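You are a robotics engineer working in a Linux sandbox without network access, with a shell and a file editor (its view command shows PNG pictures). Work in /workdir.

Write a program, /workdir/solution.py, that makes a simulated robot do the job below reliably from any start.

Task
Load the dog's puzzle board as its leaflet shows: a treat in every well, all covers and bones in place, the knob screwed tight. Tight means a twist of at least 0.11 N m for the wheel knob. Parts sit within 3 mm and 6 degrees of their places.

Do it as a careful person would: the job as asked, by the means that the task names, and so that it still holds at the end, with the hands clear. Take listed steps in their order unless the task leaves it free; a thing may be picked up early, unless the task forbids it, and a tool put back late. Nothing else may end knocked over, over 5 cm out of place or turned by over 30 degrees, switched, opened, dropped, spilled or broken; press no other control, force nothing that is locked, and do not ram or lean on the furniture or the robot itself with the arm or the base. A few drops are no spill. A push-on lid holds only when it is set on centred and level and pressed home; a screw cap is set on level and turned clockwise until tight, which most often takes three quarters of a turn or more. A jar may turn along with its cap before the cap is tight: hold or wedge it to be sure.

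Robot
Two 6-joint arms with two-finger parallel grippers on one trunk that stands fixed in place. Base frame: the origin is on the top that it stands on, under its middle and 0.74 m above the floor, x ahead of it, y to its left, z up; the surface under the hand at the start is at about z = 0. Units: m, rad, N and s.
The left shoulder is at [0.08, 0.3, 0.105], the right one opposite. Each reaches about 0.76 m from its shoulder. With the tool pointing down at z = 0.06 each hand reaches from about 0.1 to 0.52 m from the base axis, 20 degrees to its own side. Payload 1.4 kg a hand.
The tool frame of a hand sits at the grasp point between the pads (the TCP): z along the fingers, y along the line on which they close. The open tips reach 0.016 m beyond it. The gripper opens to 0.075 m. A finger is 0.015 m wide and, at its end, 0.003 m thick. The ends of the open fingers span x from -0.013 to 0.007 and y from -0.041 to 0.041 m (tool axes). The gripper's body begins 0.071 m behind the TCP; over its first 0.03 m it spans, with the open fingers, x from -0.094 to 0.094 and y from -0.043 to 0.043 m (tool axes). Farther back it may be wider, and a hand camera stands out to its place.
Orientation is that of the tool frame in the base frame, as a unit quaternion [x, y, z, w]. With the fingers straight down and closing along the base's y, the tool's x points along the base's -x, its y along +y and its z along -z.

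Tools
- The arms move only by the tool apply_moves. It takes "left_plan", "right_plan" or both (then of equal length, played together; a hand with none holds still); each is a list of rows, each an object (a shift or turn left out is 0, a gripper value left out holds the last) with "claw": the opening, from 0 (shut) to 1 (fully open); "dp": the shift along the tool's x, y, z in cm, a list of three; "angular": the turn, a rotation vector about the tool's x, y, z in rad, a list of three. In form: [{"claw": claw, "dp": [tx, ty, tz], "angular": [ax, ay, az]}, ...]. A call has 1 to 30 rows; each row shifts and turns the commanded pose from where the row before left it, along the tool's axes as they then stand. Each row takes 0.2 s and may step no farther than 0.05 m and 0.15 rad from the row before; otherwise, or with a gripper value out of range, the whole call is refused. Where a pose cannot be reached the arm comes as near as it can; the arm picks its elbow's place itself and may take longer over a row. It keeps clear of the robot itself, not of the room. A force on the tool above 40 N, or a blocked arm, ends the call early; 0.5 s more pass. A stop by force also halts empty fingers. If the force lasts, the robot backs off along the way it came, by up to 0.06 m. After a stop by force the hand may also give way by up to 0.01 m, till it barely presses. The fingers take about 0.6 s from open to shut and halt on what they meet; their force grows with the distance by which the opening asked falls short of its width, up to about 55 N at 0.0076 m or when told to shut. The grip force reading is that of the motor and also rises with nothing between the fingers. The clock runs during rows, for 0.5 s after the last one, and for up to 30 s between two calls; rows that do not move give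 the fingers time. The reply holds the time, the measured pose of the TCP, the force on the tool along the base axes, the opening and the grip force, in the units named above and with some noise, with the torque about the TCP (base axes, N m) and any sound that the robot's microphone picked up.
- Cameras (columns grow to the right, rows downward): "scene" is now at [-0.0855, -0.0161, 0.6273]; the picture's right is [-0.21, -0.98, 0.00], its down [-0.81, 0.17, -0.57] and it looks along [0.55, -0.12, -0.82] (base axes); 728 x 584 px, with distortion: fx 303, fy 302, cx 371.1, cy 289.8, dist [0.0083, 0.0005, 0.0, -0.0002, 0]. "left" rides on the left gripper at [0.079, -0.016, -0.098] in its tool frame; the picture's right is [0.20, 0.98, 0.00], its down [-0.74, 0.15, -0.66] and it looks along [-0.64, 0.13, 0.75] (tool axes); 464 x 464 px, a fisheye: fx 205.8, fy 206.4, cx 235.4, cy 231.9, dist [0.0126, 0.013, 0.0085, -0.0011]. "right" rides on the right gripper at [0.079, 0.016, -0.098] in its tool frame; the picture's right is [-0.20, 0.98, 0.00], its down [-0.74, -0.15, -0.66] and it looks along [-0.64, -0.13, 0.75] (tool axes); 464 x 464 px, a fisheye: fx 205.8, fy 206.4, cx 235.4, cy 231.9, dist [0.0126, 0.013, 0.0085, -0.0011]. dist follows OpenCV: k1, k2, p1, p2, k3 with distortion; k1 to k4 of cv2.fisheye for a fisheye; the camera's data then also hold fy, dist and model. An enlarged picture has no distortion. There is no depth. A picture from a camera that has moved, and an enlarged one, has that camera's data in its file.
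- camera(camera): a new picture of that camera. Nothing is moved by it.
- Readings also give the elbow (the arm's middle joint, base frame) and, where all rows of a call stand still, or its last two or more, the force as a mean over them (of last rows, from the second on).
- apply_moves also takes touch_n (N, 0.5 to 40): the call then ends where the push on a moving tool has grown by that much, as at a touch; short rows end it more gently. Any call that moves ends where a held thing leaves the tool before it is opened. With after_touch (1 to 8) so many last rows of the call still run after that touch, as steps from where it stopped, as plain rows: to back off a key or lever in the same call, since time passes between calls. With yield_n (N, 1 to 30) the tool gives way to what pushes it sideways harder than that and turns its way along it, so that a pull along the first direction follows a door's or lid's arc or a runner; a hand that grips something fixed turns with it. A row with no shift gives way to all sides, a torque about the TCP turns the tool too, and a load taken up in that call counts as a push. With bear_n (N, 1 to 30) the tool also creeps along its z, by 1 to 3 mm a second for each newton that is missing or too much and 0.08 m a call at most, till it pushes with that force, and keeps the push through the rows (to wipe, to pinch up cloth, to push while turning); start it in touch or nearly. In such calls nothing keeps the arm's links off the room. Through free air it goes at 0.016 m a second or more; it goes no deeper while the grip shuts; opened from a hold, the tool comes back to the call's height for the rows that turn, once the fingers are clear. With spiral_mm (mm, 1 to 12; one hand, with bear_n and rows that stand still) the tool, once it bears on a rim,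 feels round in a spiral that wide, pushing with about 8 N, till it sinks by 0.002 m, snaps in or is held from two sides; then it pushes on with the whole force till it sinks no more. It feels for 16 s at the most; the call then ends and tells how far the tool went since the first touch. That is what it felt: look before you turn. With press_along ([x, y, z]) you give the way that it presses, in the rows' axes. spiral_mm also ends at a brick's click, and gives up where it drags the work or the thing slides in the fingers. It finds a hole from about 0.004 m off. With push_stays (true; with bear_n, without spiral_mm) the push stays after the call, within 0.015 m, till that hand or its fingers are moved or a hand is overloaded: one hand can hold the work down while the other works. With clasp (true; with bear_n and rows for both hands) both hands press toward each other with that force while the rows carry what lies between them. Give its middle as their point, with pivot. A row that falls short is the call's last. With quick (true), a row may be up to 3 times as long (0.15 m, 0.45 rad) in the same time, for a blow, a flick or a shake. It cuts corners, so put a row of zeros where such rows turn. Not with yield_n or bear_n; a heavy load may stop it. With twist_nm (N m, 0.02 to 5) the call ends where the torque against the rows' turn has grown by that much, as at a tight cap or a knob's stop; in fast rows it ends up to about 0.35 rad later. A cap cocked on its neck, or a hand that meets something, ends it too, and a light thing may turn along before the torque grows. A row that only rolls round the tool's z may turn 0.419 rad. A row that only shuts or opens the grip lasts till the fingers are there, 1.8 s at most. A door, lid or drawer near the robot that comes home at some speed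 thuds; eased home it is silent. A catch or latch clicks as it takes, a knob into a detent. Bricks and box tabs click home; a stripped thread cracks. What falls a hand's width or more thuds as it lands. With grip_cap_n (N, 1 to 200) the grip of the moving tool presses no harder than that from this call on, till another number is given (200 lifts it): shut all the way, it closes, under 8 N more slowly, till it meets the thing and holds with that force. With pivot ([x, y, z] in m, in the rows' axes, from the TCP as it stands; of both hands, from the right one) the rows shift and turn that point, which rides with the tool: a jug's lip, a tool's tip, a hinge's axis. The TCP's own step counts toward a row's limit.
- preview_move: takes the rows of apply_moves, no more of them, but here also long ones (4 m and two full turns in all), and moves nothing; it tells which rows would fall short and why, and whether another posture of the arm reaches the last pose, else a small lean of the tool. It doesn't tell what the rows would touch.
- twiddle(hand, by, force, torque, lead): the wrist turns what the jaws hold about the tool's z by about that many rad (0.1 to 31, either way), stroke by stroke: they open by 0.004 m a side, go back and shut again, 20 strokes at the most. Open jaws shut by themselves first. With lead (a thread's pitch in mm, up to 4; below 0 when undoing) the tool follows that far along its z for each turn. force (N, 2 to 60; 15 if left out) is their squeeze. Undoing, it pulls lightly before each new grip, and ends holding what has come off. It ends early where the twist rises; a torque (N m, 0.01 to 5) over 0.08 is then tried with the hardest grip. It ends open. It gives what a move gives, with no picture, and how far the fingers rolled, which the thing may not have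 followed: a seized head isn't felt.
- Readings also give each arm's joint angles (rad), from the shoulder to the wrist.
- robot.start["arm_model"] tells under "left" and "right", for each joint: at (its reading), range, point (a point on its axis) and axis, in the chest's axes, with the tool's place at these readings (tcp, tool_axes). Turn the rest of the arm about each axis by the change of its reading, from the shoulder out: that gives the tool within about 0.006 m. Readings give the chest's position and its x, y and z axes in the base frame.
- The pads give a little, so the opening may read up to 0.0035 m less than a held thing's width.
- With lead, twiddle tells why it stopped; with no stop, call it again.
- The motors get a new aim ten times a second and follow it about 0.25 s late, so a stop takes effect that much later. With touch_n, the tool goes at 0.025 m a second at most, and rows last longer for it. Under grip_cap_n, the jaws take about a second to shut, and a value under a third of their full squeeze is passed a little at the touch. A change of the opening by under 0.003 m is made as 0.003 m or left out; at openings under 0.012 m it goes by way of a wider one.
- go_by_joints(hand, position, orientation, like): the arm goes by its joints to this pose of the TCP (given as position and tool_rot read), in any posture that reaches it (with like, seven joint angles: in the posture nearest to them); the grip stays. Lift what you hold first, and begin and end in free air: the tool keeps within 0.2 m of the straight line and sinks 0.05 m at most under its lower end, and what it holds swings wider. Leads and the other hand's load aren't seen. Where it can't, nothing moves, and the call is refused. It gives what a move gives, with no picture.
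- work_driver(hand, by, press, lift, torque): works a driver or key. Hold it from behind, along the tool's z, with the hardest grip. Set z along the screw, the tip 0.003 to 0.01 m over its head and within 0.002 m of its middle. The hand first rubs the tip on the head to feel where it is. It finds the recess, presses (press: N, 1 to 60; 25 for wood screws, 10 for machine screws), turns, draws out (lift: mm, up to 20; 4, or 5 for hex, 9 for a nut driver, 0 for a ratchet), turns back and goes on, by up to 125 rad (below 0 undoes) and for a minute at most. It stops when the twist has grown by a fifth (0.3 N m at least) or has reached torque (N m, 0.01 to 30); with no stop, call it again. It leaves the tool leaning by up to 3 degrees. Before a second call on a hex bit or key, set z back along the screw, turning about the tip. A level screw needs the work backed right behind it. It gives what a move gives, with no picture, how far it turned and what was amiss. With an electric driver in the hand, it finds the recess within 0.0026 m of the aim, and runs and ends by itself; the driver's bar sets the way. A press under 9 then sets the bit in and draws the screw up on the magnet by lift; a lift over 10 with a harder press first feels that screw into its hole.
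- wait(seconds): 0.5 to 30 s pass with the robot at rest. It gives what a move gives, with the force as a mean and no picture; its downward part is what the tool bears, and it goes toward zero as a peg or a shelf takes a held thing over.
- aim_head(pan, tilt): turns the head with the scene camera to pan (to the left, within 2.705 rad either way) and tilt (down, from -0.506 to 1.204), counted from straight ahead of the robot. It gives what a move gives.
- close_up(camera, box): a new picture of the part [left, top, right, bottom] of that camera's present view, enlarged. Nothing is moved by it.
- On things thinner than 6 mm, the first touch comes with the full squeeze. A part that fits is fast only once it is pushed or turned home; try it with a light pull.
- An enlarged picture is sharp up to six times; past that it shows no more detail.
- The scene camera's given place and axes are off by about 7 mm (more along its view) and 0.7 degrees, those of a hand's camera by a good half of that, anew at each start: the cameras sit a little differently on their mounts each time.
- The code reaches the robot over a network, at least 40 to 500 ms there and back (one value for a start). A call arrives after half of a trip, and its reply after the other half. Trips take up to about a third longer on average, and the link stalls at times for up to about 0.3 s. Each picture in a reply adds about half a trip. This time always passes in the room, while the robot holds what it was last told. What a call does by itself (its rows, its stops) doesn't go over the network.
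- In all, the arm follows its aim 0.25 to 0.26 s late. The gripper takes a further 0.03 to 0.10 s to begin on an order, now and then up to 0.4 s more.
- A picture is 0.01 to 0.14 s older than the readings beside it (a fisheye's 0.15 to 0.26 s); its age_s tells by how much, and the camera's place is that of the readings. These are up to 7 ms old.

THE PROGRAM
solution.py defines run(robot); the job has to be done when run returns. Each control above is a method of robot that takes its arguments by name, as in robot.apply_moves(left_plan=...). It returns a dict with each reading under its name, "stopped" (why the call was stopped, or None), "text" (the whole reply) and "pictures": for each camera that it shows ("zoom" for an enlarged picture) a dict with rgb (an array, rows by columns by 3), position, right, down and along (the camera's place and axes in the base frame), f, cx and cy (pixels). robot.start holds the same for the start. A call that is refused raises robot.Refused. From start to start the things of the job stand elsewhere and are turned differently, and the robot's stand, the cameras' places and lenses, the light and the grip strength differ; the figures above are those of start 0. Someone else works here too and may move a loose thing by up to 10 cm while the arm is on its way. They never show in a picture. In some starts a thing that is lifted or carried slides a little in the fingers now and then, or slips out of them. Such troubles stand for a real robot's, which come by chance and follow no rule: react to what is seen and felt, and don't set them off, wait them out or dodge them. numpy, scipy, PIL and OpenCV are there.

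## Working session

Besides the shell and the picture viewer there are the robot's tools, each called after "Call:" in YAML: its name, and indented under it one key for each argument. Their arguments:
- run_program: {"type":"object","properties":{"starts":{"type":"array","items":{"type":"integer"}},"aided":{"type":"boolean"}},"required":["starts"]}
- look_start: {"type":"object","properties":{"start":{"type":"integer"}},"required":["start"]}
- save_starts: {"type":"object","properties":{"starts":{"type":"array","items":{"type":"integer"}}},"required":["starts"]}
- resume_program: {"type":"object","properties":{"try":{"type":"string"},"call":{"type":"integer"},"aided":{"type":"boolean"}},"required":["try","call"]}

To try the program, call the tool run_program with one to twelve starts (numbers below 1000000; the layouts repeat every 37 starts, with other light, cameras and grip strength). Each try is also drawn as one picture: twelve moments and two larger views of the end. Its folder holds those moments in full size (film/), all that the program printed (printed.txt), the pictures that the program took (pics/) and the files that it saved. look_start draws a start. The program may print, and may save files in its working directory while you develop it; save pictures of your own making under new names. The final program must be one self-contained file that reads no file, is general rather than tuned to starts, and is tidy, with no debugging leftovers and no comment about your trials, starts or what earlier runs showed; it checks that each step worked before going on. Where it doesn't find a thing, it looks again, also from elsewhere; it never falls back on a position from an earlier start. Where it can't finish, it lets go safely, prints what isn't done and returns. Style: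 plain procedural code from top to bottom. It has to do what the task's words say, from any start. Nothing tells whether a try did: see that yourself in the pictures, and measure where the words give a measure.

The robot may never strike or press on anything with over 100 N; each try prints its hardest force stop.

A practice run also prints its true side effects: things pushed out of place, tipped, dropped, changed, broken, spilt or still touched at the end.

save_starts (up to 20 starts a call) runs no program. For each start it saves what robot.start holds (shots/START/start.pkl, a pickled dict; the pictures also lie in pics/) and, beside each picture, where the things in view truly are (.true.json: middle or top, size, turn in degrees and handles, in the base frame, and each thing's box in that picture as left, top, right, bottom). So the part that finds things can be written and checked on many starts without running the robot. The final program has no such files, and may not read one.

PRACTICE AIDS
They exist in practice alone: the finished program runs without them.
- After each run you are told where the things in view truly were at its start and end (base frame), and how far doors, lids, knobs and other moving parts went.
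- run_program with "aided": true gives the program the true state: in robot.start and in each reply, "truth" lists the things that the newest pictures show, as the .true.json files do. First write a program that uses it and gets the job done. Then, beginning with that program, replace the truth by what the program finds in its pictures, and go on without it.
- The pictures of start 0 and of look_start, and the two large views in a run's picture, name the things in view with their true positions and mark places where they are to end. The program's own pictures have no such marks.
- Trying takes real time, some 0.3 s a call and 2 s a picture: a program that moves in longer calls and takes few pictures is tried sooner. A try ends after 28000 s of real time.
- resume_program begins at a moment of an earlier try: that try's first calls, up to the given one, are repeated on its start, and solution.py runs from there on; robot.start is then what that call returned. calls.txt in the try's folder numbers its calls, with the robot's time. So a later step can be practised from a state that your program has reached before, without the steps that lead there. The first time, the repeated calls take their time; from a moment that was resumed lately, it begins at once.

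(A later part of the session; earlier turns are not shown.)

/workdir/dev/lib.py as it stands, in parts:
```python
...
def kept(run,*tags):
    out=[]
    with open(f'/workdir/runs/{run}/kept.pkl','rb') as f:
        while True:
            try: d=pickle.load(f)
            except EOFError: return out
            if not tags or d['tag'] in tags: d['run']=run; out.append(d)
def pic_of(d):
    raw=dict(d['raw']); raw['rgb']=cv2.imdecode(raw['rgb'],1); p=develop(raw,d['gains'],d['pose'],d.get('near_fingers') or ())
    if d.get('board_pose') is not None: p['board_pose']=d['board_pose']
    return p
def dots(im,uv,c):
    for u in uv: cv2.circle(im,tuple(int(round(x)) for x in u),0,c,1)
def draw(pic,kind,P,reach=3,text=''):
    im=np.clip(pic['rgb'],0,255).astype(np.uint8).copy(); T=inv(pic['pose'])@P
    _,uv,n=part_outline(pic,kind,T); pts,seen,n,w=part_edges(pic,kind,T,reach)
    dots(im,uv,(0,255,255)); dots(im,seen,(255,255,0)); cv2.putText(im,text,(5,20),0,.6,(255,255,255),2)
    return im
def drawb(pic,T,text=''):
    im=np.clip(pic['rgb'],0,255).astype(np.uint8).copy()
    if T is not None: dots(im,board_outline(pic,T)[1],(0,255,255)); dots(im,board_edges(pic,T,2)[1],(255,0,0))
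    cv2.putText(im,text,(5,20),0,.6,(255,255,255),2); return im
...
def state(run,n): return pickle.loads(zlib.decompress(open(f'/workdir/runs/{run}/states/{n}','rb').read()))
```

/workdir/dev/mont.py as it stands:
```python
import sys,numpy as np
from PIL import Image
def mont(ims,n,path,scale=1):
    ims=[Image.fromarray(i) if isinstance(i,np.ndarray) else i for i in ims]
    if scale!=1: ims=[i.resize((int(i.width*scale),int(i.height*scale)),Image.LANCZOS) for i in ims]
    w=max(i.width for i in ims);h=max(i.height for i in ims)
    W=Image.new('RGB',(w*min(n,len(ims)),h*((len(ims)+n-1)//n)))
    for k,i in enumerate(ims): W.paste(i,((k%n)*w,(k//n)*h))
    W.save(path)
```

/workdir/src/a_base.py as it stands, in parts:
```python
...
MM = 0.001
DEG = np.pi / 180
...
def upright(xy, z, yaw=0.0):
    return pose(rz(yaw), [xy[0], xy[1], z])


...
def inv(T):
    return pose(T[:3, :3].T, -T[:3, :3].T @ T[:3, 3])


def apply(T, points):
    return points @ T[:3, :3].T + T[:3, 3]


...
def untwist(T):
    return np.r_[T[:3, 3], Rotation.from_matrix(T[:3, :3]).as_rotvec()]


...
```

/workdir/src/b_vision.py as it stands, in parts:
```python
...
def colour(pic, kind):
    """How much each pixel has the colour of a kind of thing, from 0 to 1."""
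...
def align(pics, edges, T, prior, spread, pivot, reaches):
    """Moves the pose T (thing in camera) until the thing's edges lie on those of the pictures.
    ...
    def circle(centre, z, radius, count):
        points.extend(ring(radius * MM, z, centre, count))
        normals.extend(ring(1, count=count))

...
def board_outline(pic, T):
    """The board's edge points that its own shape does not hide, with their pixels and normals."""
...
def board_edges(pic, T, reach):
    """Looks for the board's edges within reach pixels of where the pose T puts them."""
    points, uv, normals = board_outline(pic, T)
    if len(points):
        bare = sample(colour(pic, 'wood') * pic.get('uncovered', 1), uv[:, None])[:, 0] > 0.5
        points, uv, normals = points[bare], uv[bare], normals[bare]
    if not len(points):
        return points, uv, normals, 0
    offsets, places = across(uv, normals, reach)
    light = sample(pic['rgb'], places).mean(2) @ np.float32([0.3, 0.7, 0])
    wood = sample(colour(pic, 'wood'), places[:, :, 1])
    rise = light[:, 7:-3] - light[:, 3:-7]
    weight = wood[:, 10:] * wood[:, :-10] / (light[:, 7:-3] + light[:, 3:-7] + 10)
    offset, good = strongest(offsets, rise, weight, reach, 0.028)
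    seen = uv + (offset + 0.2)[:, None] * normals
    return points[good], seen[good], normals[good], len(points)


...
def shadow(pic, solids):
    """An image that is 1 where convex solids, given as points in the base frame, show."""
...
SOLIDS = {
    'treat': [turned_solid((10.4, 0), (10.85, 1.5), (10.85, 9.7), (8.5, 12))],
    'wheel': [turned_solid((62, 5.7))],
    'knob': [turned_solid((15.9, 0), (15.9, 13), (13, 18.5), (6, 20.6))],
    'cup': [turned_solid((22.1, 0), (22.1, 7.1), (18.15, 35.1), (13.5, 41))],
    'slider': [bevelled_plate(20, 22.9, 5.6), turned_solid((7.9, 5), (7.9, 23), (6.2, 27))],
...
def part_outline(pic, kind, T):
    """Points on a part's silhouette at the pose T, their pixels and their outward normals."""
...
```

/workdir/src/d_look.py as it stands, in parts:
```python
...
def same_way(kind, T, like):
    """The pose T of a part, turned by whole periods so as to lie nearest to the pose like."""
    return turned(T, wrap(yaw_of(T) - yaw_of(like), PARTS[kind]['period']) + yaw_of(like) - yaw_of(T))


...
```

```bash
cd /workdir && sed -n '/^knob time/,/stroke/p' runs/030_start45/log.txt | grep -v "      miss\|\[ held\|\[ spot\|      board [0-9]\|walls\|survey \|board from head\|spot .* scene" | cut -c1-150 | head -30; sed -n '/^slider 1 time/,/^slider 2 time/p' runs/030_start40/log.txt | grep "time\|plan\|miss \[\|pressed\|STUCK\|held [0-9]\|slid\|gripped" | grep -v "      miss" | cut -c1-130 | head -90
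```

```text
knob time 492.4 call 298
  plan knob right 4.28 tilt 23.0 turn -0.0 from [529.39 -30.53  -0.56] via False
    travel right risk 0.0 height 0.09 in 0.0
    spot knob right [529.39 -30.53] 0.0 fit 0.93 vs [0.8, 13.4, 0.3, 0.0]
    spot knob on its side right [529.39 -30.53] 0.0 fit 0.49 vs [-3.2, 13.7, -4.3, 93.7]
    spot knob on its head right [529.39 -30.53] 0.0 fit 0.63 vs [-1.6, 13.6, -2.6, 0.0]
    near look 0.98 [-0.35  1.09  0.07] vs [0.4, 14.5, 0.4, 0.0]
      settle [-1.22 -1.3  -4.07] [0.09 0.38 0.01]
      settle [1.38 1.8  3.63] [-0.15 -0.31 -0.03]
      settle [-2.25 -0.41 -3.06] [ 0.26  0.37 -0.26]
   NO GRIP knob
knob time 513.5 call 308
  plan knob right 4.84 tilt 29.0 turn 80.0 from [528.78 -30.63   0.32] via False
    travel right risk 0.0 height 0.16 in 0.0
    spot knob right [528.78 -30.63] 0.0 fit 0.98 vs [0.2, 14.6, -0.1, 0.0]
    spot knob on its side right [528.78 -30.63] 0.0 fit 0.4 vs [-2.3, 5.6, -2.4, 7.8]
    spot knob on its head right [528.78 -30.63] 0.0 fit 0.55 vs [-1.1, 11.5, -2.1, 0.0]
    near look 0.91 [-0.55  1.08  0.82] vs [-0.4, 15.7, 0.7, 0.0]
      settle [ 0.47 -0.46 -3.7 ] [-0.17  0.03  0.11]
      settle [-1.34  0.08 -3.18] [-0.47  0.21  0.17]
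      settle [0.61 0.17 1.17] [ 0.36 -0.13 -0.08]
    gripped 31.0 16.5
    travel right risk 0.0 height 0.06 in 0.0
      held 0.88 [ 0.03  0.    0.21  0.07 -0.21 -0.  ]
     miss [ 2.32  2.38 15.33  0.08 -0.3   0.2 ]
      settle [-0.31 -1.01 -0.19] [ 0.    0.1  -0.02]
      settle [-0.32 -0.9  -0.19] [ 0.    0.1  -0.02]
      settle [-0.32 -0.9  -0.08] [0.11 0.19 0.02]
      settle [0.55 0.82 0.97] [ 0.04 -0.47  0.08]
      held 0.96 [-0.22 -0.07  0.21  0.14 -0.13 -0.  ]
slider 1 time 849.3 call 528
  plan slider right 0.03 tilt 0.0 turn -90.0 from [ 282.87 -277.39    3.62] via False
    spot slider right [ 281.87 -278.39] 0.0 fit 1.0 vs [-1.4, 2.6, 2.0, 0.6]
    gripped 15.8 16.2
      held 0.99 [-0.22  0.42  0.04  0.11  0.04  0.15]
     miss [-1.5  -4.62 18.22  0.86  0.78 -0.39]
      held 0.99 [ 0.16  0.02 -0.09 -0.05 -0.09 -0.04]
     miss [-0.65 -1.92 -1.83 -0.63  0.22  0.12]
      held 1.0 [-0.16 -0.19  0.4  -0.1  -0.19 -0.01]
     miss [ 0.08 -0.74 -0.63  0.22 -0.52 -0.01]
      held 1.0 [-0.06  0.    0.1   0.05  0.25  0.05]
     miss [-0.21 -0.11  1.07  0.03  0.54 -0.01]
      pressed [ 1.    0.65 11.22] [-3.2, -1.9, 3.0]
   STUCK slider 1
      held 1.0 [ 0.27  0.06 -0.51  0.17  0.7  -0.16]
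     miss [-0.75 -0.66  3.9   0.54  0.99  0.45]
      held 1.0 [-0.24 -0.24  0.55 -0.07  0.14  0.02]
     miss [-0.48 -1.18 -1.69  0.25 -0.58 -0.04]
      held 0.99 [ 0.05  0.03 -0.06  0.   -0.37  0.03]
     miss [-0.65 -0.34 -0.35 -0.39 -0.11 -0.16]
      held 1.0 [-0.08 -0.05  0.2   0.04  0.25 -0.  ]
     miss [ 1.16  1.09  2.21  0.34  0.51 -0.15]
    spot slider scene [ 252. -479.] 0.0 fit 1.0 vs [-0.8, 5.2, 5.5, 0.6]
  survey found {'treat': 7, 'wheel': 1, 'knob': 1, 'cup': 2, 'slider': 2, 'bone': 2}
      held 1.0 [-0.09  0.16 -0.28  0.06  0.1   0.05]
     miss [-2.6  -0.13 15.55  0.39  0.6  -0.36]
      held 1.0 [ 0.29  0.04 -0.22 -0.07 -0.13 -0.19]
     miss [-1.72  0.14  0.83 -0.38 -0.04  0.78]
      held 0.98 [ 0.08  0.02 -0.12 -0.04 -0.05  0.06]
     miss [-1.3   1.45  0.69  0.23  0.07 -0.53]
      held 0.99 [-0.23 -0.19  0.48 -0.07 -0.06  0.07]
     miss [ 0.61 -0.97 -0.35 -0.39 -0.16  0.32]
      held 0.98 [ 0.12  0.14 -0.29  0.03  0.11 -0.02]
     miss [ 0.13 -0.55 -0.43 -0.17  0.09  0.14]
      pressed [-0.11  0.81 12.19] [-6.0, -3.8, 2.8]
      held 1.0 [ 0.24 -0.19 -0.66  0.42 -0.12 -0.33]
     miss [-0.03 -0.85  8.36 -0.16  1.04 -0.26]
      pressed [ 0.56  1.07 13.79] [-3.5, -0.3, 6.0]
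      held 0.98 [ 0.35 -0.73 -0.9   0.63 -0.38 -0.9 ]
     miss [-0.82 -1.8   6.2  -0.68  1.53  0.13]
      pressed [-0.14  1.83 14.17] [-2.3, -1.3, 7.1]
      held 0.92 [ 0.45 -0.89 -1.03  0.71 -0.76 -1.12]
     miss [-0.77 -1.63  6.12 -0.71  1.35  0.31]
      pressed [-0.21  1.64 14.09] [-0.8, -1.1, 5.9]
      held 0.9 [ 0.52 -0.97 -1.24  0.76 -1.04 -1.35]
     miss [-0.51 -1.35  5.88 -0.71  1.4   0.61]
   STUCK slider 1
      held 0.95 [ 0.28 -0.97 -1.08  0.77 -0.   -1.29]
     miss [-1.84 -1.36  2.52 -0.65  2.1   1.89]
      held 0.93 [ 0.2   0.12 -0.18  0.58 -0.78  0.21]
     miss [ 0.1  -0.24 -0.62 -0.93  0.58 -0.16]
      pressed [-0.45 -0.08 13.05] [1.7, 2.4, 6.2]
      held 0.91 [-0.18  0.04  0.15  0.48 -0.29  0.38]
     miss [ 0.29  1.52  7.9  -0.46  0.17 -0.45]
      pressed [-0.59 -0.68 14.48] [-1.1, -0.6, 7.2]
      held 0.93 [-0.13  0.15 -0.11  0.56 -0.56  0.63]
     miss [-0.47  1.37  7.57 -0.48  1.15 -0.36]
      pressed [-0.38 -0.56 15.72] [-2.4, -1.4, 7.8]
      held 0.96 [ 0.01  0.16 -0.39  0.59 -1.3   0.65]
     miss [-0.94  0.86  7.15 -0.12  1.68 -0.68]
      pressed [ 0.13 -0.74 15.22] [-1.5, -1.3, 7.8]
      held 0.94 [-0.19 -0.03 -0.08  0.51 -0.89  0.61]
     miss [-0.98  1.09  7.04 -0.03  1.81  0.01]
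   STUCK slider 1
      held 0.93 [-0.42 -0.23  0.21  0.79 -0.16  1.13]
slider 1 time 1013.6 call 664
  plan slider right 0.03 tilt 0.0 turn -90.0 from [ 250.19 -475.8     5.47] via False
    spot slider right [ 252.19 -476.8 ] 0.0 fit 0.99 vs [0.6, 2.6, 2.0, 0.4]
    gripped 15.8 16.2
      held 1.0 [-0.25  0.41  0.78  0.08 -0.08  0.09]
     miss [-4.02  4.1  15.78  0.42  0.63 -0.89]
      held 1.0 [ 0.3   0.16 -0.43  0.04 -0.14  0.11]
     miss [ 0.13  0.53 -0.88  0.08  0.01  0.03]
      held 0.99 [-0.04 -0.13  0.18 -0.14 -0.22 -0.09]
     miss [ 0.41  0.04 -1.06 -0.09 -0.25 -0.  ]
      pressed [-0.03 -0.09  7.3 ] [0.2, -1.4, 2.4]
      held 0.78 [-0.09  0.07 -0.6   0.07  0.83  0.48]
     miss [-0.26 -0.23  1.75 -0.51  1.03 -0.26]
      pressed [-0.13 -0.79  1.43] [-1.1, -2.0, -1.2]
      pressed [-0.58 -0.85  0.75] [-1.5, -1.3, -0.7]
      pressed [ 0.28 -0.79  0.77] [-1.4, -2.2, -0.6]
      pressed [0.02 0.75 1.47] [-0.8, -1.7, -0.6]
      pressed [0.54 0.61 0.94] [-1.0, -1.0, 0.3]
     slid 54.07 of 53.42
     check right slider 1 1.0 [0. 0. 0. 0. 0. 0.] vs [-3.6, 1.7, 0.9, 0.6]
slider 2 time 1068.3 call 706
```

```bash
cd /workdir && sed -n '/^slider 1 time/,/^slider 1 time 1013/p' runs/030_start40/log.txt | grep "board [0-9]\|pressed\|STUCK\|     miss\|settle" | grep -v "      miss" | cut -c1-130 | sed -n 8,50p; cd dev; python - <<'E'
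import sys; sys.path.insert(0,'.')
from lib import *
K=kept('030_start40','held','handboard')
L=[d for d in K if d['tag']=='held' and d['kind']=='slider'][3:18]
ims=[]
for d in [L[0],L[1],L[8],L[9],L[10],L[14]]:
    p=pic_of(d); im=draw(p,'slider',d['T'],2,f"{d['n']} {d['fit']:.2f}")
    T=inv(p['pose'])@d['board_pose']
    dots(im,board_outline(p,T)[1],(255,0,0))
    ims.append(cv2.resize(im,(640,640)))
cv2.imwrite('/workdir/pics/show.png',np.vstack([np.hstack(ims[i:i+3]) for i in range(0,len(ims),3)])[...,::-1])
E
```

```text
      settle [-0.08 -0.29 -0.13] [-0.1  0.1 -0. ]
      board 206 357 [ 0.79  2.46  2.21 -0.48 -0.5  -0.07]
     miss [-0.65 -1.92 -1.83 -0.63  0.22  0.12]
      settle [ 0.82 -1.14 -0.61] [ 0.37 -0.15  0.14]
      settle [0.1  0.43 2.25] [ 0.37 -0.14 -0.03]
      settle [-0.28  0.99  0.34] [ 0.05 -0.15 -0.02]
      settle [-0.24  0.71 -0.38] [-0.36  0.24 -0.01]
      board 213 343 [ 0.16 -0.03  2.06 -0.64 -0.43  0.01]
     miss [ 0.08 -0.74 -0.63  0.22 -0.52 -0.01]
      settle [ 0.55 -0.59 -1.68] [-0.12 -0.02  0.15]
      settle [-0.75  0.12 -0.81] [-0.2   0.07 -0.01]
      settle [-0.55 -0.47 -0.8 ] [-0.2   0.06 -0.01]
      settle [-0.09  0.15  1.31] [ 0.44 -0.07 -0.1 ]
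      board 212 355 [ 0.05 -0.04  2.19 -0.49 -0.48  0.07]
     miss [-0.21 -0.11  1.07  0.03  0.54 -0.01]
      pressed [ 1.    0.65 11.22] [-3.2, -1.9, 3.0]
      board 191 354 [ 1.3   0.67  3.56 -0.35 -0.14 -0.24]
   STUCK slider 1
      board 212 366 [-0.41  0.4   2.06 -0.46 -0.6  -0.21]
     miss [-0.75 -0.66  3.9   0.54  0.99  0.45]
      settle [0.51 1.16 1.86] [ 0.52 -0.28 -0.13]
      settle [-0.08 -0.12  1.87] [ 0.2  -0.29 -0.13]
      settle [-0.13  0.11 -1.95] [-0.29  0.18  0.06]
      settle [-0.43  0.54 -0.47] [-0.29  0.18  0.06]
      board 194 351 [ 0.8   0.56  2.73 -0.39 -0.37 -0.04]
     miss [-0.48 -1.18 -1.69  0.25 -0.58 -0.04]
      settle [-0.28 -0.7  -1.35] [-0.1   0.1  -0.13]
      settle [ 0.59  0.31 -0.34] [ 0.23 -0.22  0.18]
      settle [ 0.   -0.17  0.45] [ 0.06 -0.06  0.19]
      board 198 354 [ 0.62  0.44  3.6  -0.43 -0.2  -0.06]
     miss [-0.65 -0.34 -0.35 -0.39 -0.11 -0.16]
      settle [ 1.31 -0.88  1.74] [-0.11 -0.07  0.01]
      settle [-0.    1.05 -0.1 ] [-0.11 -0.06 -0.16]
      settle [-0.9  -0.73 -2.57] [ 0.05  0.1  -0.16]
      settle [-0.11 -0.03  1.01] [ 0.13  0.02 -0.16]
      board 207 349 [-1.16 -1.06  2.21 -0.5  -0.55  0.31]
     miss [ 1.16  1.09  2.21  0.34  0.51 -0.15]
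      settle [-0.08  0.06  1.53] [ 0.12 -0.08  0.15]
      settle [0.02 0.06 1.33] [ 0.12 -0.08  0.15]
      settle [ 0.06  0.42 -1.49] [-0.29  0.32  0.01]
      settle [ 0.33 -0.02 -1.96] [ 0.03  0.   -0.01]
      board 189 348 [ 0.67  1.37  3.52 -0.37 -0.16 -0.32]
      board 320 395 [-1.02  0.37  0.26 -0.19 -0.02  0.12]
```

View /workdir/pics/show.png

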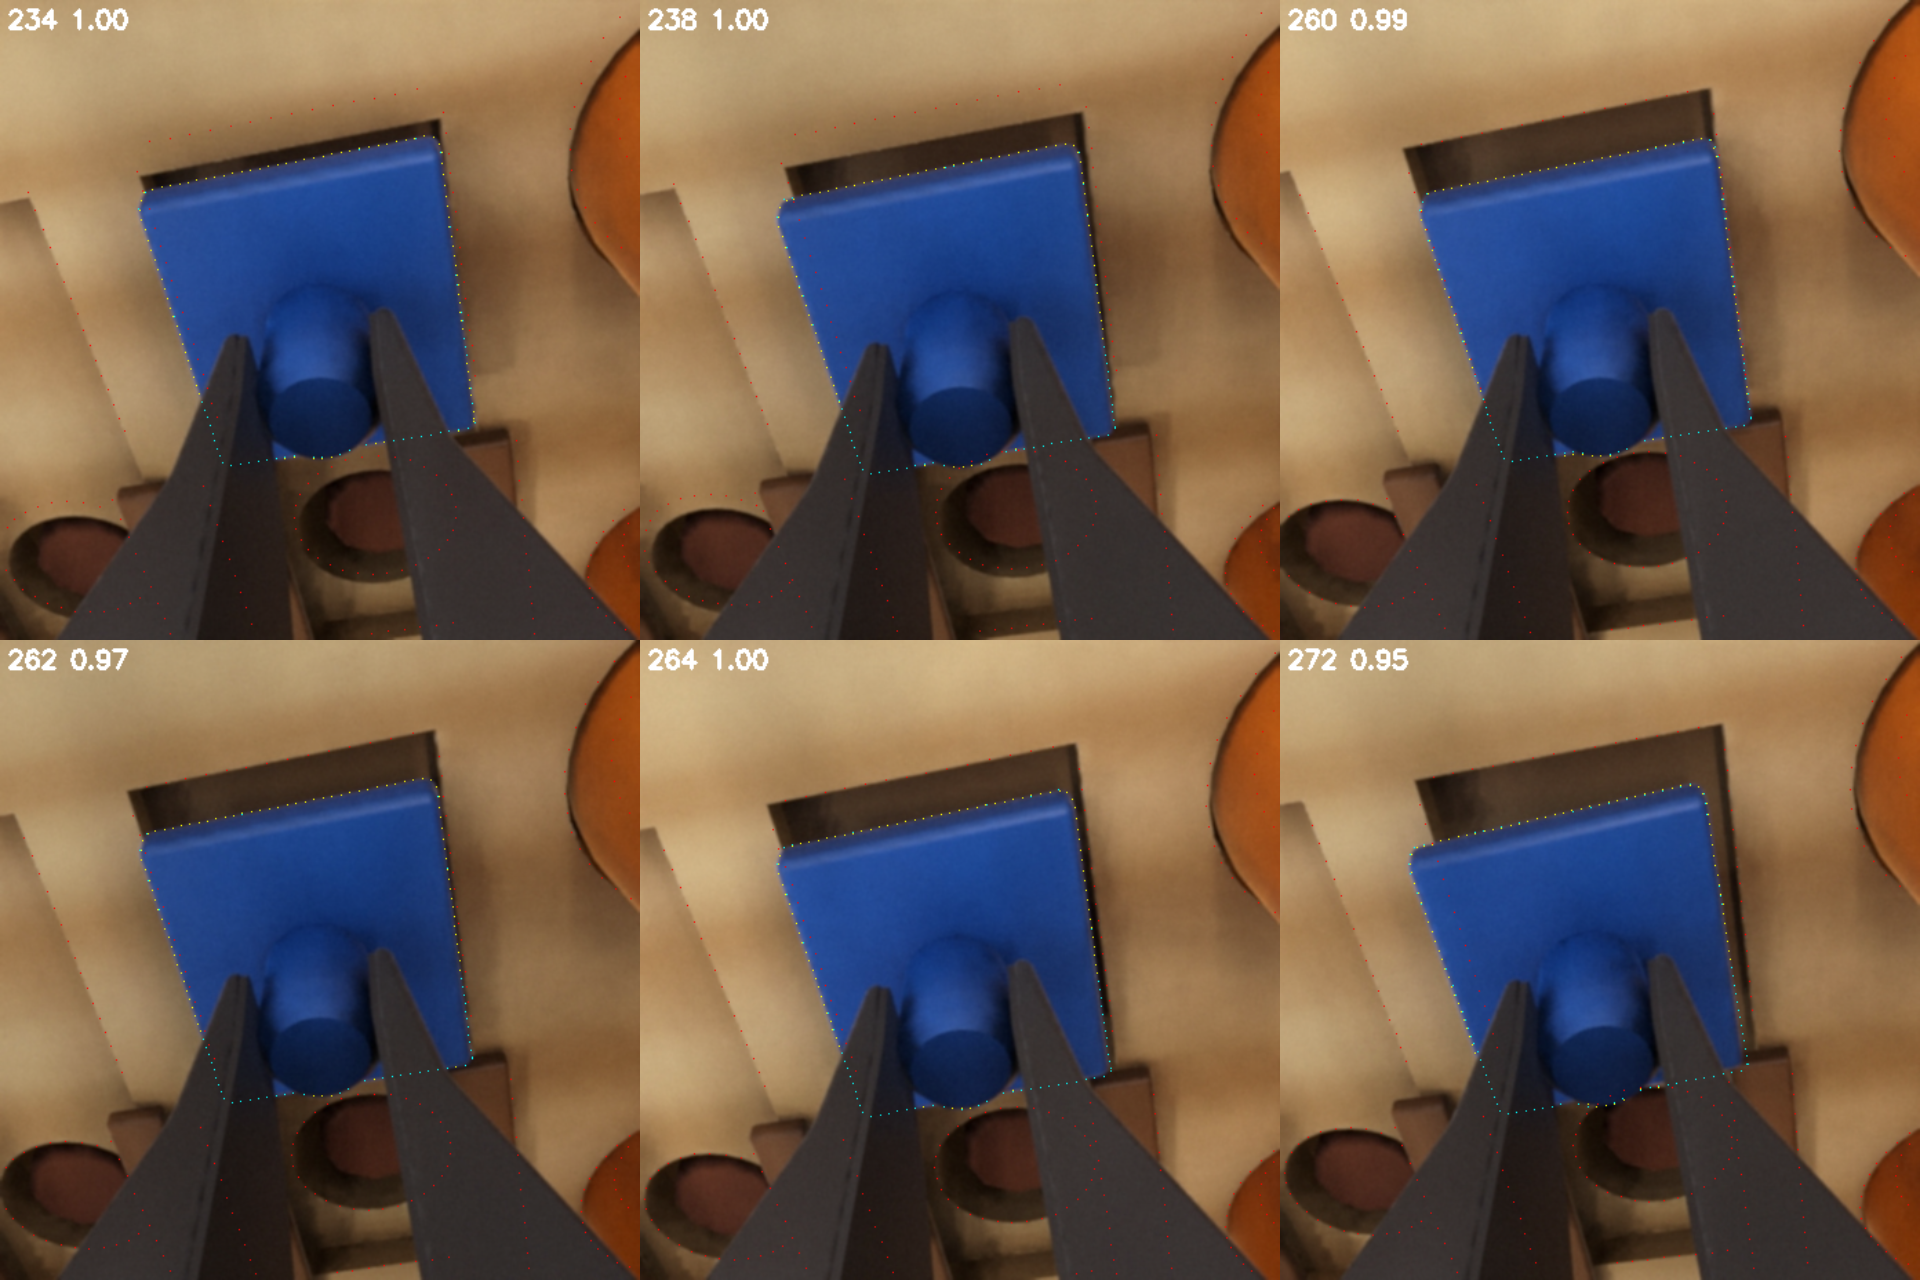

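```bash
cd /workdir/dev; python - <<'E'
import sys; sys.path.insert(0,'.')
from lib import *
K=kept('030_start40','held','handboard')
L=[d for d in K if d['tag']=='held' and d['kind']=='slider'][:26]
for d in L:
    B=d['board_pose']; T=inv(B)@d['T']; C=inv(B)@d['pose']; tool=inv(B)@d['tool']
    print(d['n'],round(d['fit'],2),'slider',(T[:3,3]/MM-[68,-27,-7]).round(2),'rot',(untwist(T@rz4 if 0 else same_way('slider',T,np.eye(4)))[3:]/DEG).round(1),'cam',(C[:3,3]/MM-[68,-27,0]).round(0),'board z',round(B[2,3]/MM,1),'in tool',((inv(d['tool'])@d['T'])[:3,3]/MM).round(2))
E
grep "board [0-9]" ../runs/030_start*/log.txt | awk '{r=$3/$4; b=int(r*20)/20; h[b]++} END{for(k in h) print k, h[k]}' | sort -n; for s in 39 40 41 44 45 48 49 51 53 55 56; do echo $s $(grep "board [0-9]" ../runs/030_start$s/log.txt | awk '{r=$2/$3; if(r<0.7) n++; m++} END{print n+0, m}'); done
```

```text
228 0.99 slider [ 1.5   4.62 28.22] rot [-0.9 -0.8 -0.4] cam [-15. -72. 154.] board z 34.1 in tool [-2.08  0.38 29.08]
230 0.99 slider [0.65 1.92 8.17] rot [ 0.6 -0.2  0.1] cam [-14. -78. 132.] board z 36.0 in tool [-1.95  0.41 28.99]
232 1.0 slider [-0.08  0.74  9.37] rot [-0.2  0.5 -0. ] cam [-14. -77. 135.] board z 35.9 in tool [-2.16  0.26 29.38]
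234 1.0 slider [ 0.21  0.11 11.07] rot [-0.  -0.5 -0. ] cam [-16. -78. 136.] board z 36.0 in tool [-2.14  0.24 29.48]
238 1.0 slider [ 0.75  0.66 13.9 ] rot [-0.5 -1.   0.4] cam [-15. -78. 138.] board z 36.0 in tool [-1.66  0.26 28.99]
240 1.0 slider [0.48 1.18 8.31] rot [-0.3  0.6 -0. ] cam [-13. -78. 133.] board z 36.4 in tool [-1.85  0.03 29.54]
242 0.99 slider [0.65 0.34 9.65] rot [ 0.4  0.1 -0.2] cam [-14. -80. 133.] board z 37.0 in tool [-1.91  0.07 29.47]
244 1.0 slider [-1.16 -1.09 12.21] rot [-0.3 -0.5 -0.2] cam [-17. -80. 137.] board z 36.1 in tool [-1.91  0.   29.67]
254 1.0 slider [ 2.6   0.13 25.55] rot [-0.4 -0.6 -0.4] cam [-13. -79. 150.] board z 33.4 in tool [-1.98  0.14 29.39]
256 1.0 slider [ 1.72 -0.14 10.83] rot [0.4 0.  0.8] cam [-12. -81. 134.] board z 33.6 in tool [-1.72  0.21 29.17]
258 0.98 slider [ 1.3  -1.45 10.69] rot [-0.2 -0.1 -0.5] cam [-14. -80. 135.] board z 33.8 in tool [-1.65  0.24 29.05]
260 0.99 slider [-0.61  0.97  9.65] rot [0.4 0.2 0.3] cam [-15. -79. 133.] board z 33.8 in tool [-1.9   0.07 29.53]
262 0.97 slider [-0.13  0.55  9.57] rot [ 0.2 -0.1  0.1] cam [-15. -79. 133.] board z 33.7 in tool [-1.75  0.2  29.23]
264 1.0 slider [0.33 0.63 9.02] rot [ 0.3 -1.5  0.1] cam [-17. -79. 132.] board z 33.3 in tool [-1.54 -0.11 28.57]
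266 0.98 slider [1.71 1.55 7.12] rot [ 1.1 -2.2  1. ] cam [-17. -79. 129.] board z 33.5 in tool [-1.52 -0.71 28.33]
268 0.92 slider [1.84 1.39 7.18] rot [ 1.5 -2.1  1.4] cam [-16. -80. 128.] board z 33.3 in tool [-1.53 -0.89 28.19]
270 0.9 slider [1.67 1.14 7.16] rot [ 1.7 -2.2  2. ] cam [-16. -80. 128.] board z 33.5 in tool [-1.55 -0.98 27.98]
272 0.95 slider [ 1.84  1.36 12.52] rot [ 0.6 -2.1  1.9] cam [-16. -80. 134.] board z 33.6 in tool [-1.47 -0.98 28.16]
274 0.93 slider [-0.1   0.24  9.38] rot [ 0.9 -0.6 -0.2] cam [-16. -79. 132.] board z 33.8 in tool [-1.49 -1.02 27.96]
276 0.91 slider [-0.19 -1.27  7.76] rot [ 0.7 -0.7 -0.8] cam [-16. -80. 131.] board z 33.6 in tool [-1.74 -1.12 28.1 ]
278 0.93 slider [ 0.49 -1.1   7.69] rot [ 1.  -1.7 -1. ] cam [-17. -80. 130.] board z 33.3 in tool [-1.76 -1.04 27.83]
280 0.96 slider [ 0.96 -0.52  7.56] rot [ 1.4 -2.3 -1.3] cam [-18. -78. 130.] board z 33.6 in tool [-1.82 -1.04 27.54]
282 0.94 slider [ 1.16 -0.66  7.14] rot [ 0.9 -2.3 -0.6] cam [-17. -78. 130.] board z 33.3 in tool [-1.92 -1.2  27.85]
283 0.93 slider [-148.28  174.48    0.94] rot [ 0.7 -0.9 -1.7] cam [-164.   96.  124.] board z 33.0 in tool [-1.93 -1.48 28.15]
288 1.0 slider [ 4.02 -4.1  25.78] rot [-0.4 -0.6 -0.9] cam [-14. -80. 152.] board z 33.5 in tool [-1.85  0.38 29.76]
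290 1.0 slider [-0.13 -0.53  9.12] rot [-0.1 -0.   0. ] cam [-15. -77. 134.] board z 33.6 in tool [-1.6   0.53 29.32]
0.45 21
0.5 29
0.55 11
0.6 11
0.65 33
0.7 40
0.75 61
0.8 133
0.85 220
0.9 198
0.95 173
1 2
39 6 80
40 23 107
41 1 82
44 0 90
45 0 78
48 3 79
49 3 74
51 3 74
53 8 79
55 10 64
56 0 77
```

```bash
cd /workdir/dev; python - <<'E'
import sys; sys.path.insert(0,'.')
from lib import *
K=kept('030_start40','held')
L={d['n']:d for d in K if d['kind']=='slider'}
ims=[]
for n in (274,276):
    d=L[n]; p=pic_of(d); s=4
    im=cv2.resize(np.clip(d and cv2.imdecode(d['raw']['rgb'],1)*1.3,0,255).astype(np.uint8),None,fx=s,fy=s,interpolation=cv2.INTER_CUBIC)
    def big(uv,c):
        for u in uv: cv2.circle(im,tuple(int(round((x+.5)*s-.5)) for x in u),2,c,-1)
    big(part_outline(p,'slider',inv(p['pose'])@d['T'])[1],(0,255,255))
    big(board_outline(p,inv(p['pose'])@d['board_pose'])[1],(255,0,0))
    ims.append(im[250:1450,330:1480])
cv2.imwrite('/workdir/pics/show.png',np.hstack(ims)[...,::-1])
E
```

```text
(no output)
```

View /workdir/pics/show.png

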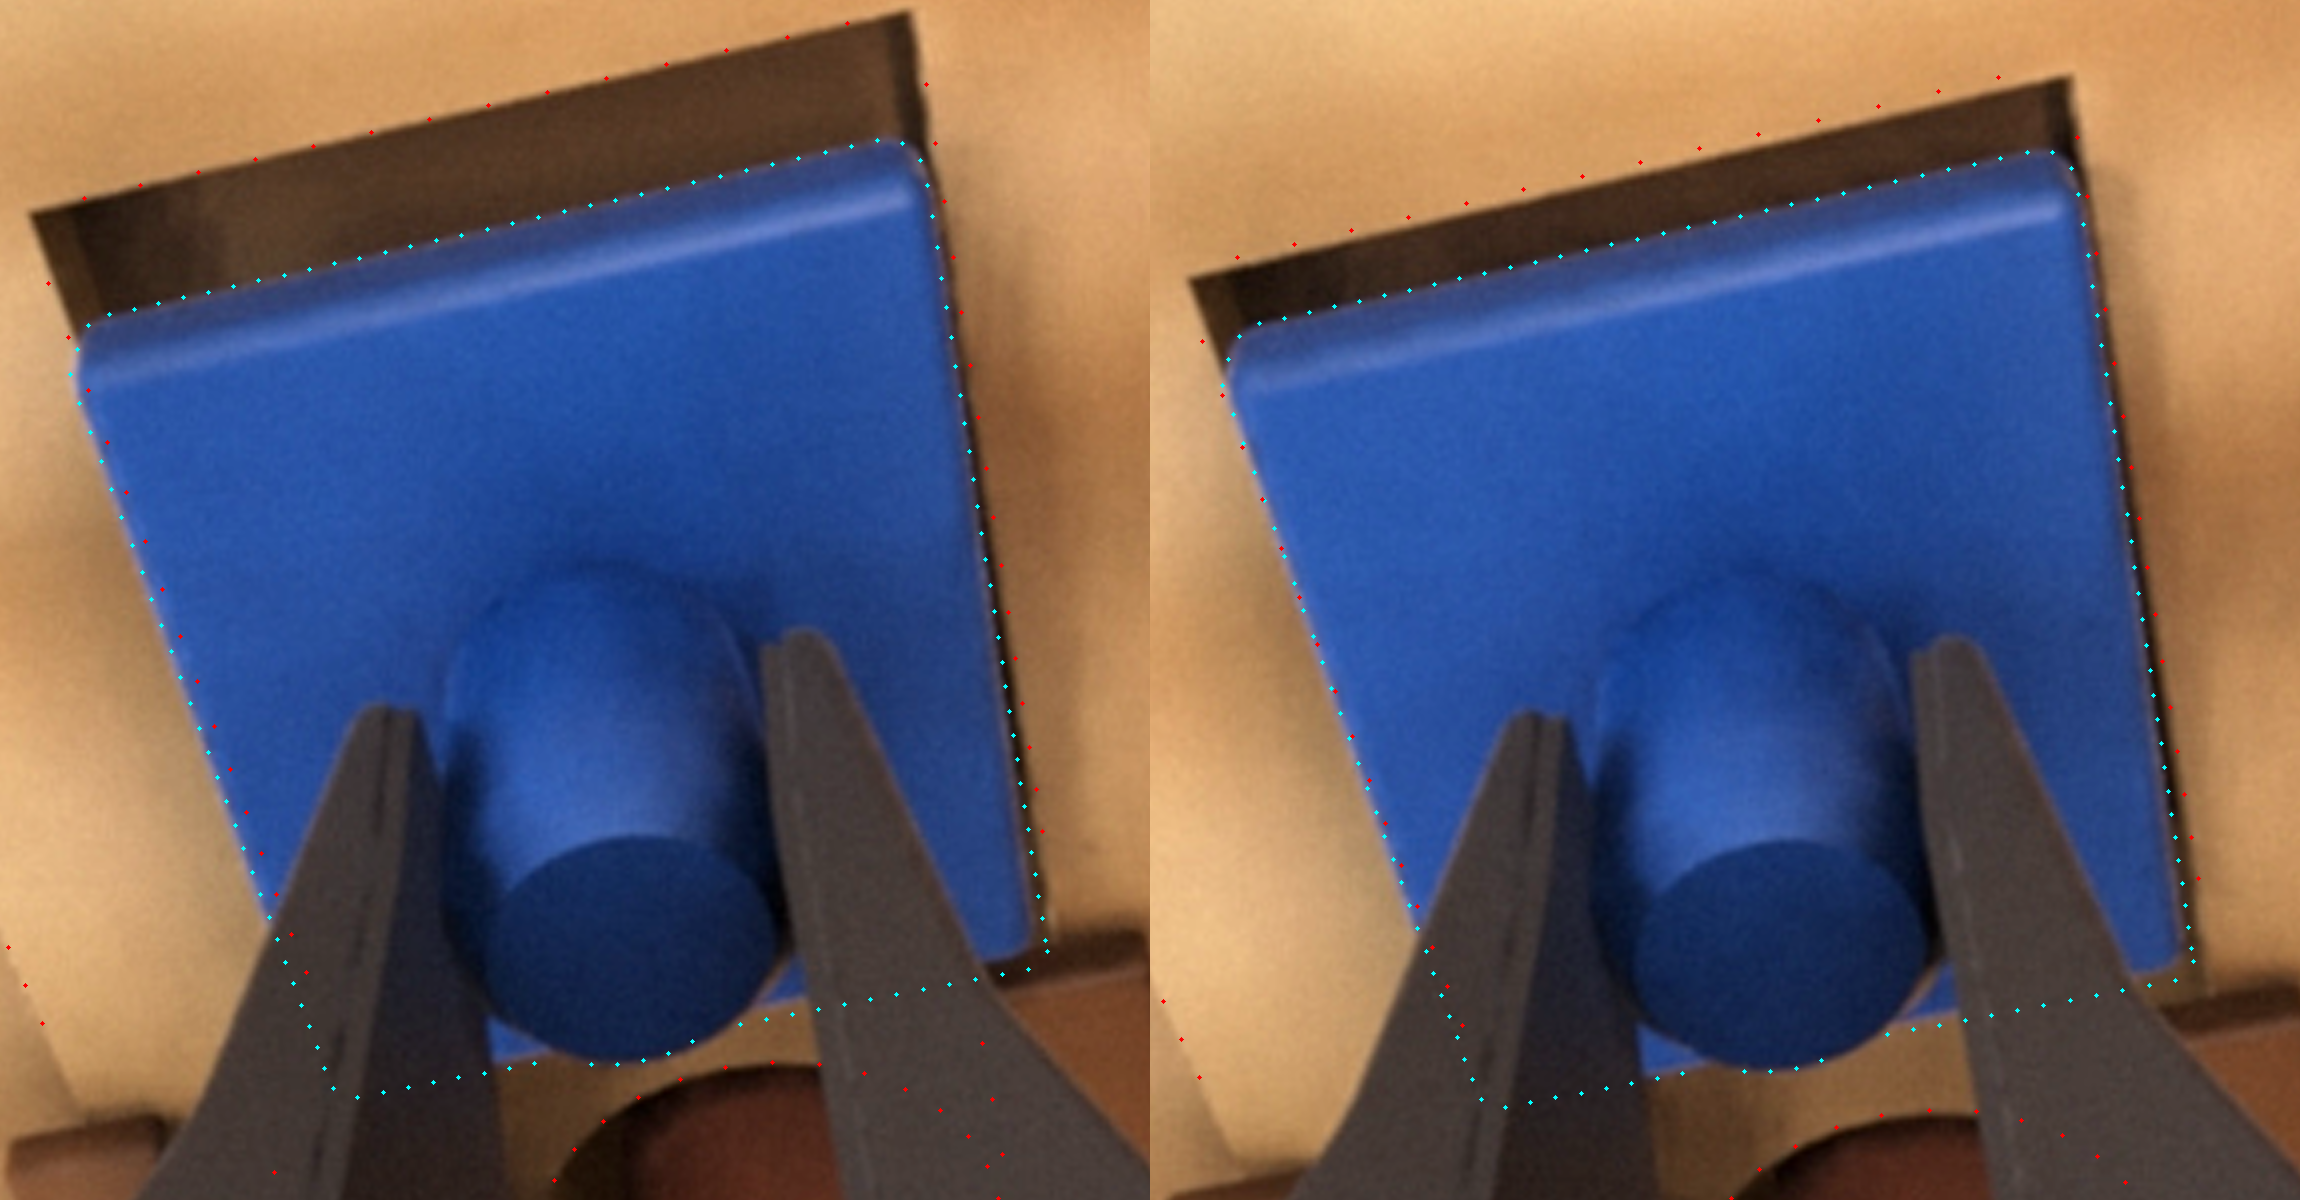

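```bash
cd /workdir && cp -r src /tmp/src_030 && cd dev && cat slider_eval.py | head -50; python - <<'E'
import sys; sys.path.insert(0,'.')
from lib import *
K=[d for d in kept('030_start40','handboard') if 226<=d['n']<=262]
print([d['n'] for d in K])
ims=[]
for d in [K[0],K[1],K[9]]:
    p=pic_of(d); im=drawb(p,d['board'],str(d['n'])); ims.append(cv2.resize(im,None,fx=1.6,fy=1.6,interpolation=cv2.INTER_CUBIC))
cv2.imwrite('/workdir/pics/show.png',np.hstack(ims)[...,::-1])
E
sed -n '/^slider 1 time/,/^slider 1 time 1013/p' ../runs/030_start40/log.txt | grep "board " | head -4
```

```text
from lib import *
import lib
FULL=SOLIDS['slider']; old_outline=outline_colour
def variant(v,inset=0.6,z=5.3):
    SOLIDS['slider']=FULL; lib.outline_colour=old_outline
    if v:
        SOLIDS['slider']=[box((inset-20,20-inset),(inset-22.9,22.9-inset),[z])*MM,FULL[1]]
        def oc(pic,kind):
            b=pic['soft'][...,2]-pic['soft'][...,0]
            return np.clip(b/np.percentile(b[colour(pic,kind)>0.5],70),0,1)
        lib.outline_colour=oc
rows=[]
for r in (1,2,3,5,7,8,11,12,13):
    last=None
    for d in kept(f'018_start{r}','held','near'):
        if d['kind']!='slider': continue
        if d['tag']=='near': last=None; continue
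        h=(inv(d['board_pose'])@d['T'])[2,3]
        if h>1.5*MM and d['fit']>0.9: last=inv(d['T'])@d['tool']
        if last is None: continue
        p=pic_of(d); out=[]
        for v in (0,1):
            variant(v,*[float(x) for x in sys.argv[1:3]])
            S=dict(held=dict(kind='slider',grip=last,pose=d['prior'])); lib.tool_now=lambda S,h: d['tool']
            got={}; lib.keep=lambda S,tag,pic,**m: got.update(m)
            measure_held(S,d['hand'],p)
            m=untwist(inv(d['board_pose'])@same_way('slider',got['T'],d['board_pose']))/np.repeat([MM,DEG],3)
            k=untwist(inv(d['board_pose'])@same_way('slider',d['tool']@inv(last),d['board_pose']))/np.repeat([MM,DEG],3)
            out.append(np.r_[got['fit'],m-k])
        rows.append(np.r_[k[2]+7,out[0],out[1]])
        if k[2]<0.5 and len(sys.argv)>3: print(r,d['n'],'rigid z',round(k[2]+7,1),k[3:5].round(1),out[0].round(1),out[1].round(1))
rows=np.array(rows)
for name,m in (('hover',rows[:,0]>7.5),('down',rows[:,0]<=7.5)):
    print(name,m.sum(),'mean',rows[m,1:].mean(0),'\n   std',rows[m,1:].std(0))
[227, 229, 231, 233, 235, 237, 239, 241, 243, 245, 253, 255, 257, 259, 261]
      board 259 393 [ 0.51  2.16  0.43 -1.11 -0.14  0.26]
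      board 206 357 [ 0.79  2.46  2.21 -0.48 -0.5  -0.07]
      board 213 343 [ 0.16 -0.03  2.06 -0.64 -0.43  0.01]
      board 212 355 [ 0.05 -0.04  2.19 -0.49 -0.48  0.07]
```

View /workdir/pics/show.png

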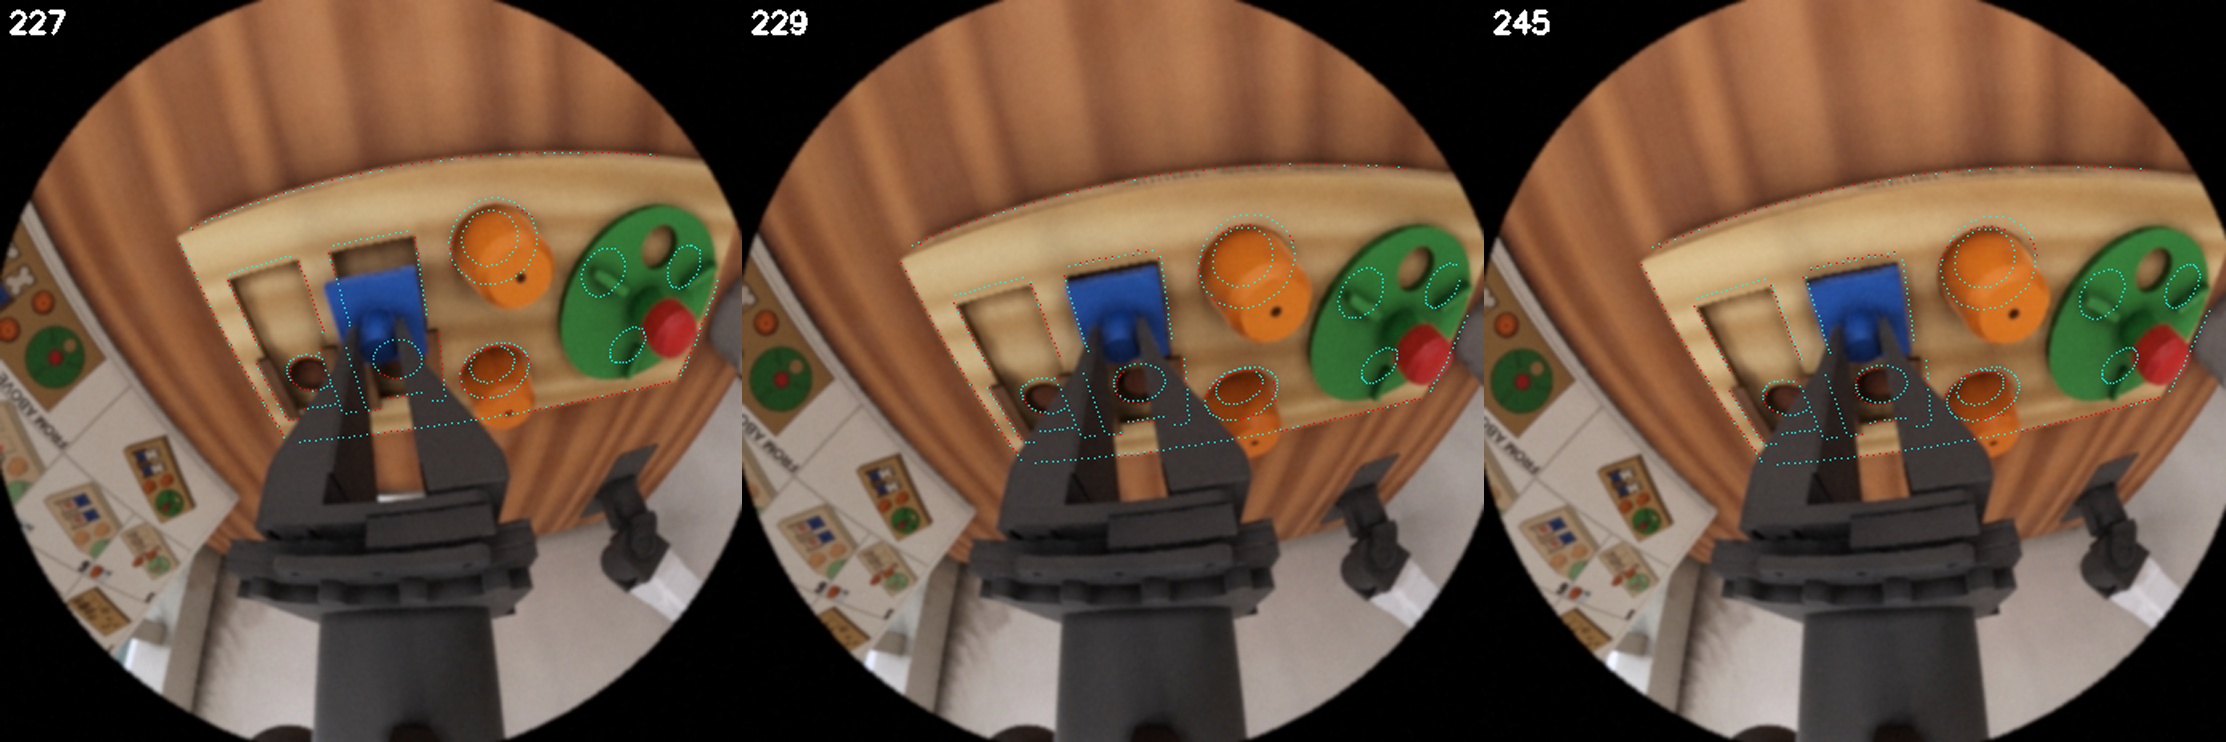

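```bash
cd /workdir/dev; python - <<'E'
import sys; sys.path.insert(0,'.')
from lib import *
K={d['n']:d for d in kept('030_start40','handboard') if 226<=d['n']<=262}
S=state('030_start40',528)
d=K[227]; p=pic_of(d)
S['parts']=[q for q in S['parts']]
p['uncovered']=1-shadow(p,[apply(q['pose'],s) for q in S['parts'] for s in SOLIDS[q['kind']]])
prior=inv(p['pose'])@S['board']; near_=upright((68*MM,-27*MM),3*MM)
spread = np.array([0.01, 0.01, 1.5 * MM, 0.3 * DEG, 0.3 * DEG, 3 * DEG])
T=prior
for r in (7,4,2.5,2):
    T,f,w=align([p],board_edges,T,prior,spread,near_,(r,)); print(r,f,w,untwist(inv(prior@near_)@T@near_)/np.repeat([MM,DEG],3))
s=4
im=cv2.resize(cv2.imdecode(d['raw']['rgb'],1),None,fx=s,fy=s,interpolation=cv2.INTER_CUBIC)
def big(uv,c):
    for u in uv: cv2.circle(im,tuple(int(round((x+.5)*s-.5)) for x in u),2,c,-1)
big(board_outline(p,prior)[1],(0,255,255)); big(board_edges(p,prior,7)[1],(255,0,0))
w=cv2.resize(np.uint8(np.dstack([colour(p,'wood')]*3)*255),None,fx=s,fy=s)
cv2.imwrite('/workdir/pics/show.png',np.vstack([im[300:1200,380:1856],w[300:800,380:1856]])[...,::-1])
print(p['gains'])
E
```

```text
7 252 273 [-1.08 -1.55  1.68  0.2   0.18  0.51]
4 240 299 [-0.95 -1.72  1.32  0.45  0.19  0.47]
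2.5 209 296 [-0.96 -2.06  1.29  0.59  0.2   0.36]
2 221 297 [-1.01 -2.46  1.26  0.67  0.16  0.2 ]
[1.   1.05 1.09]
```

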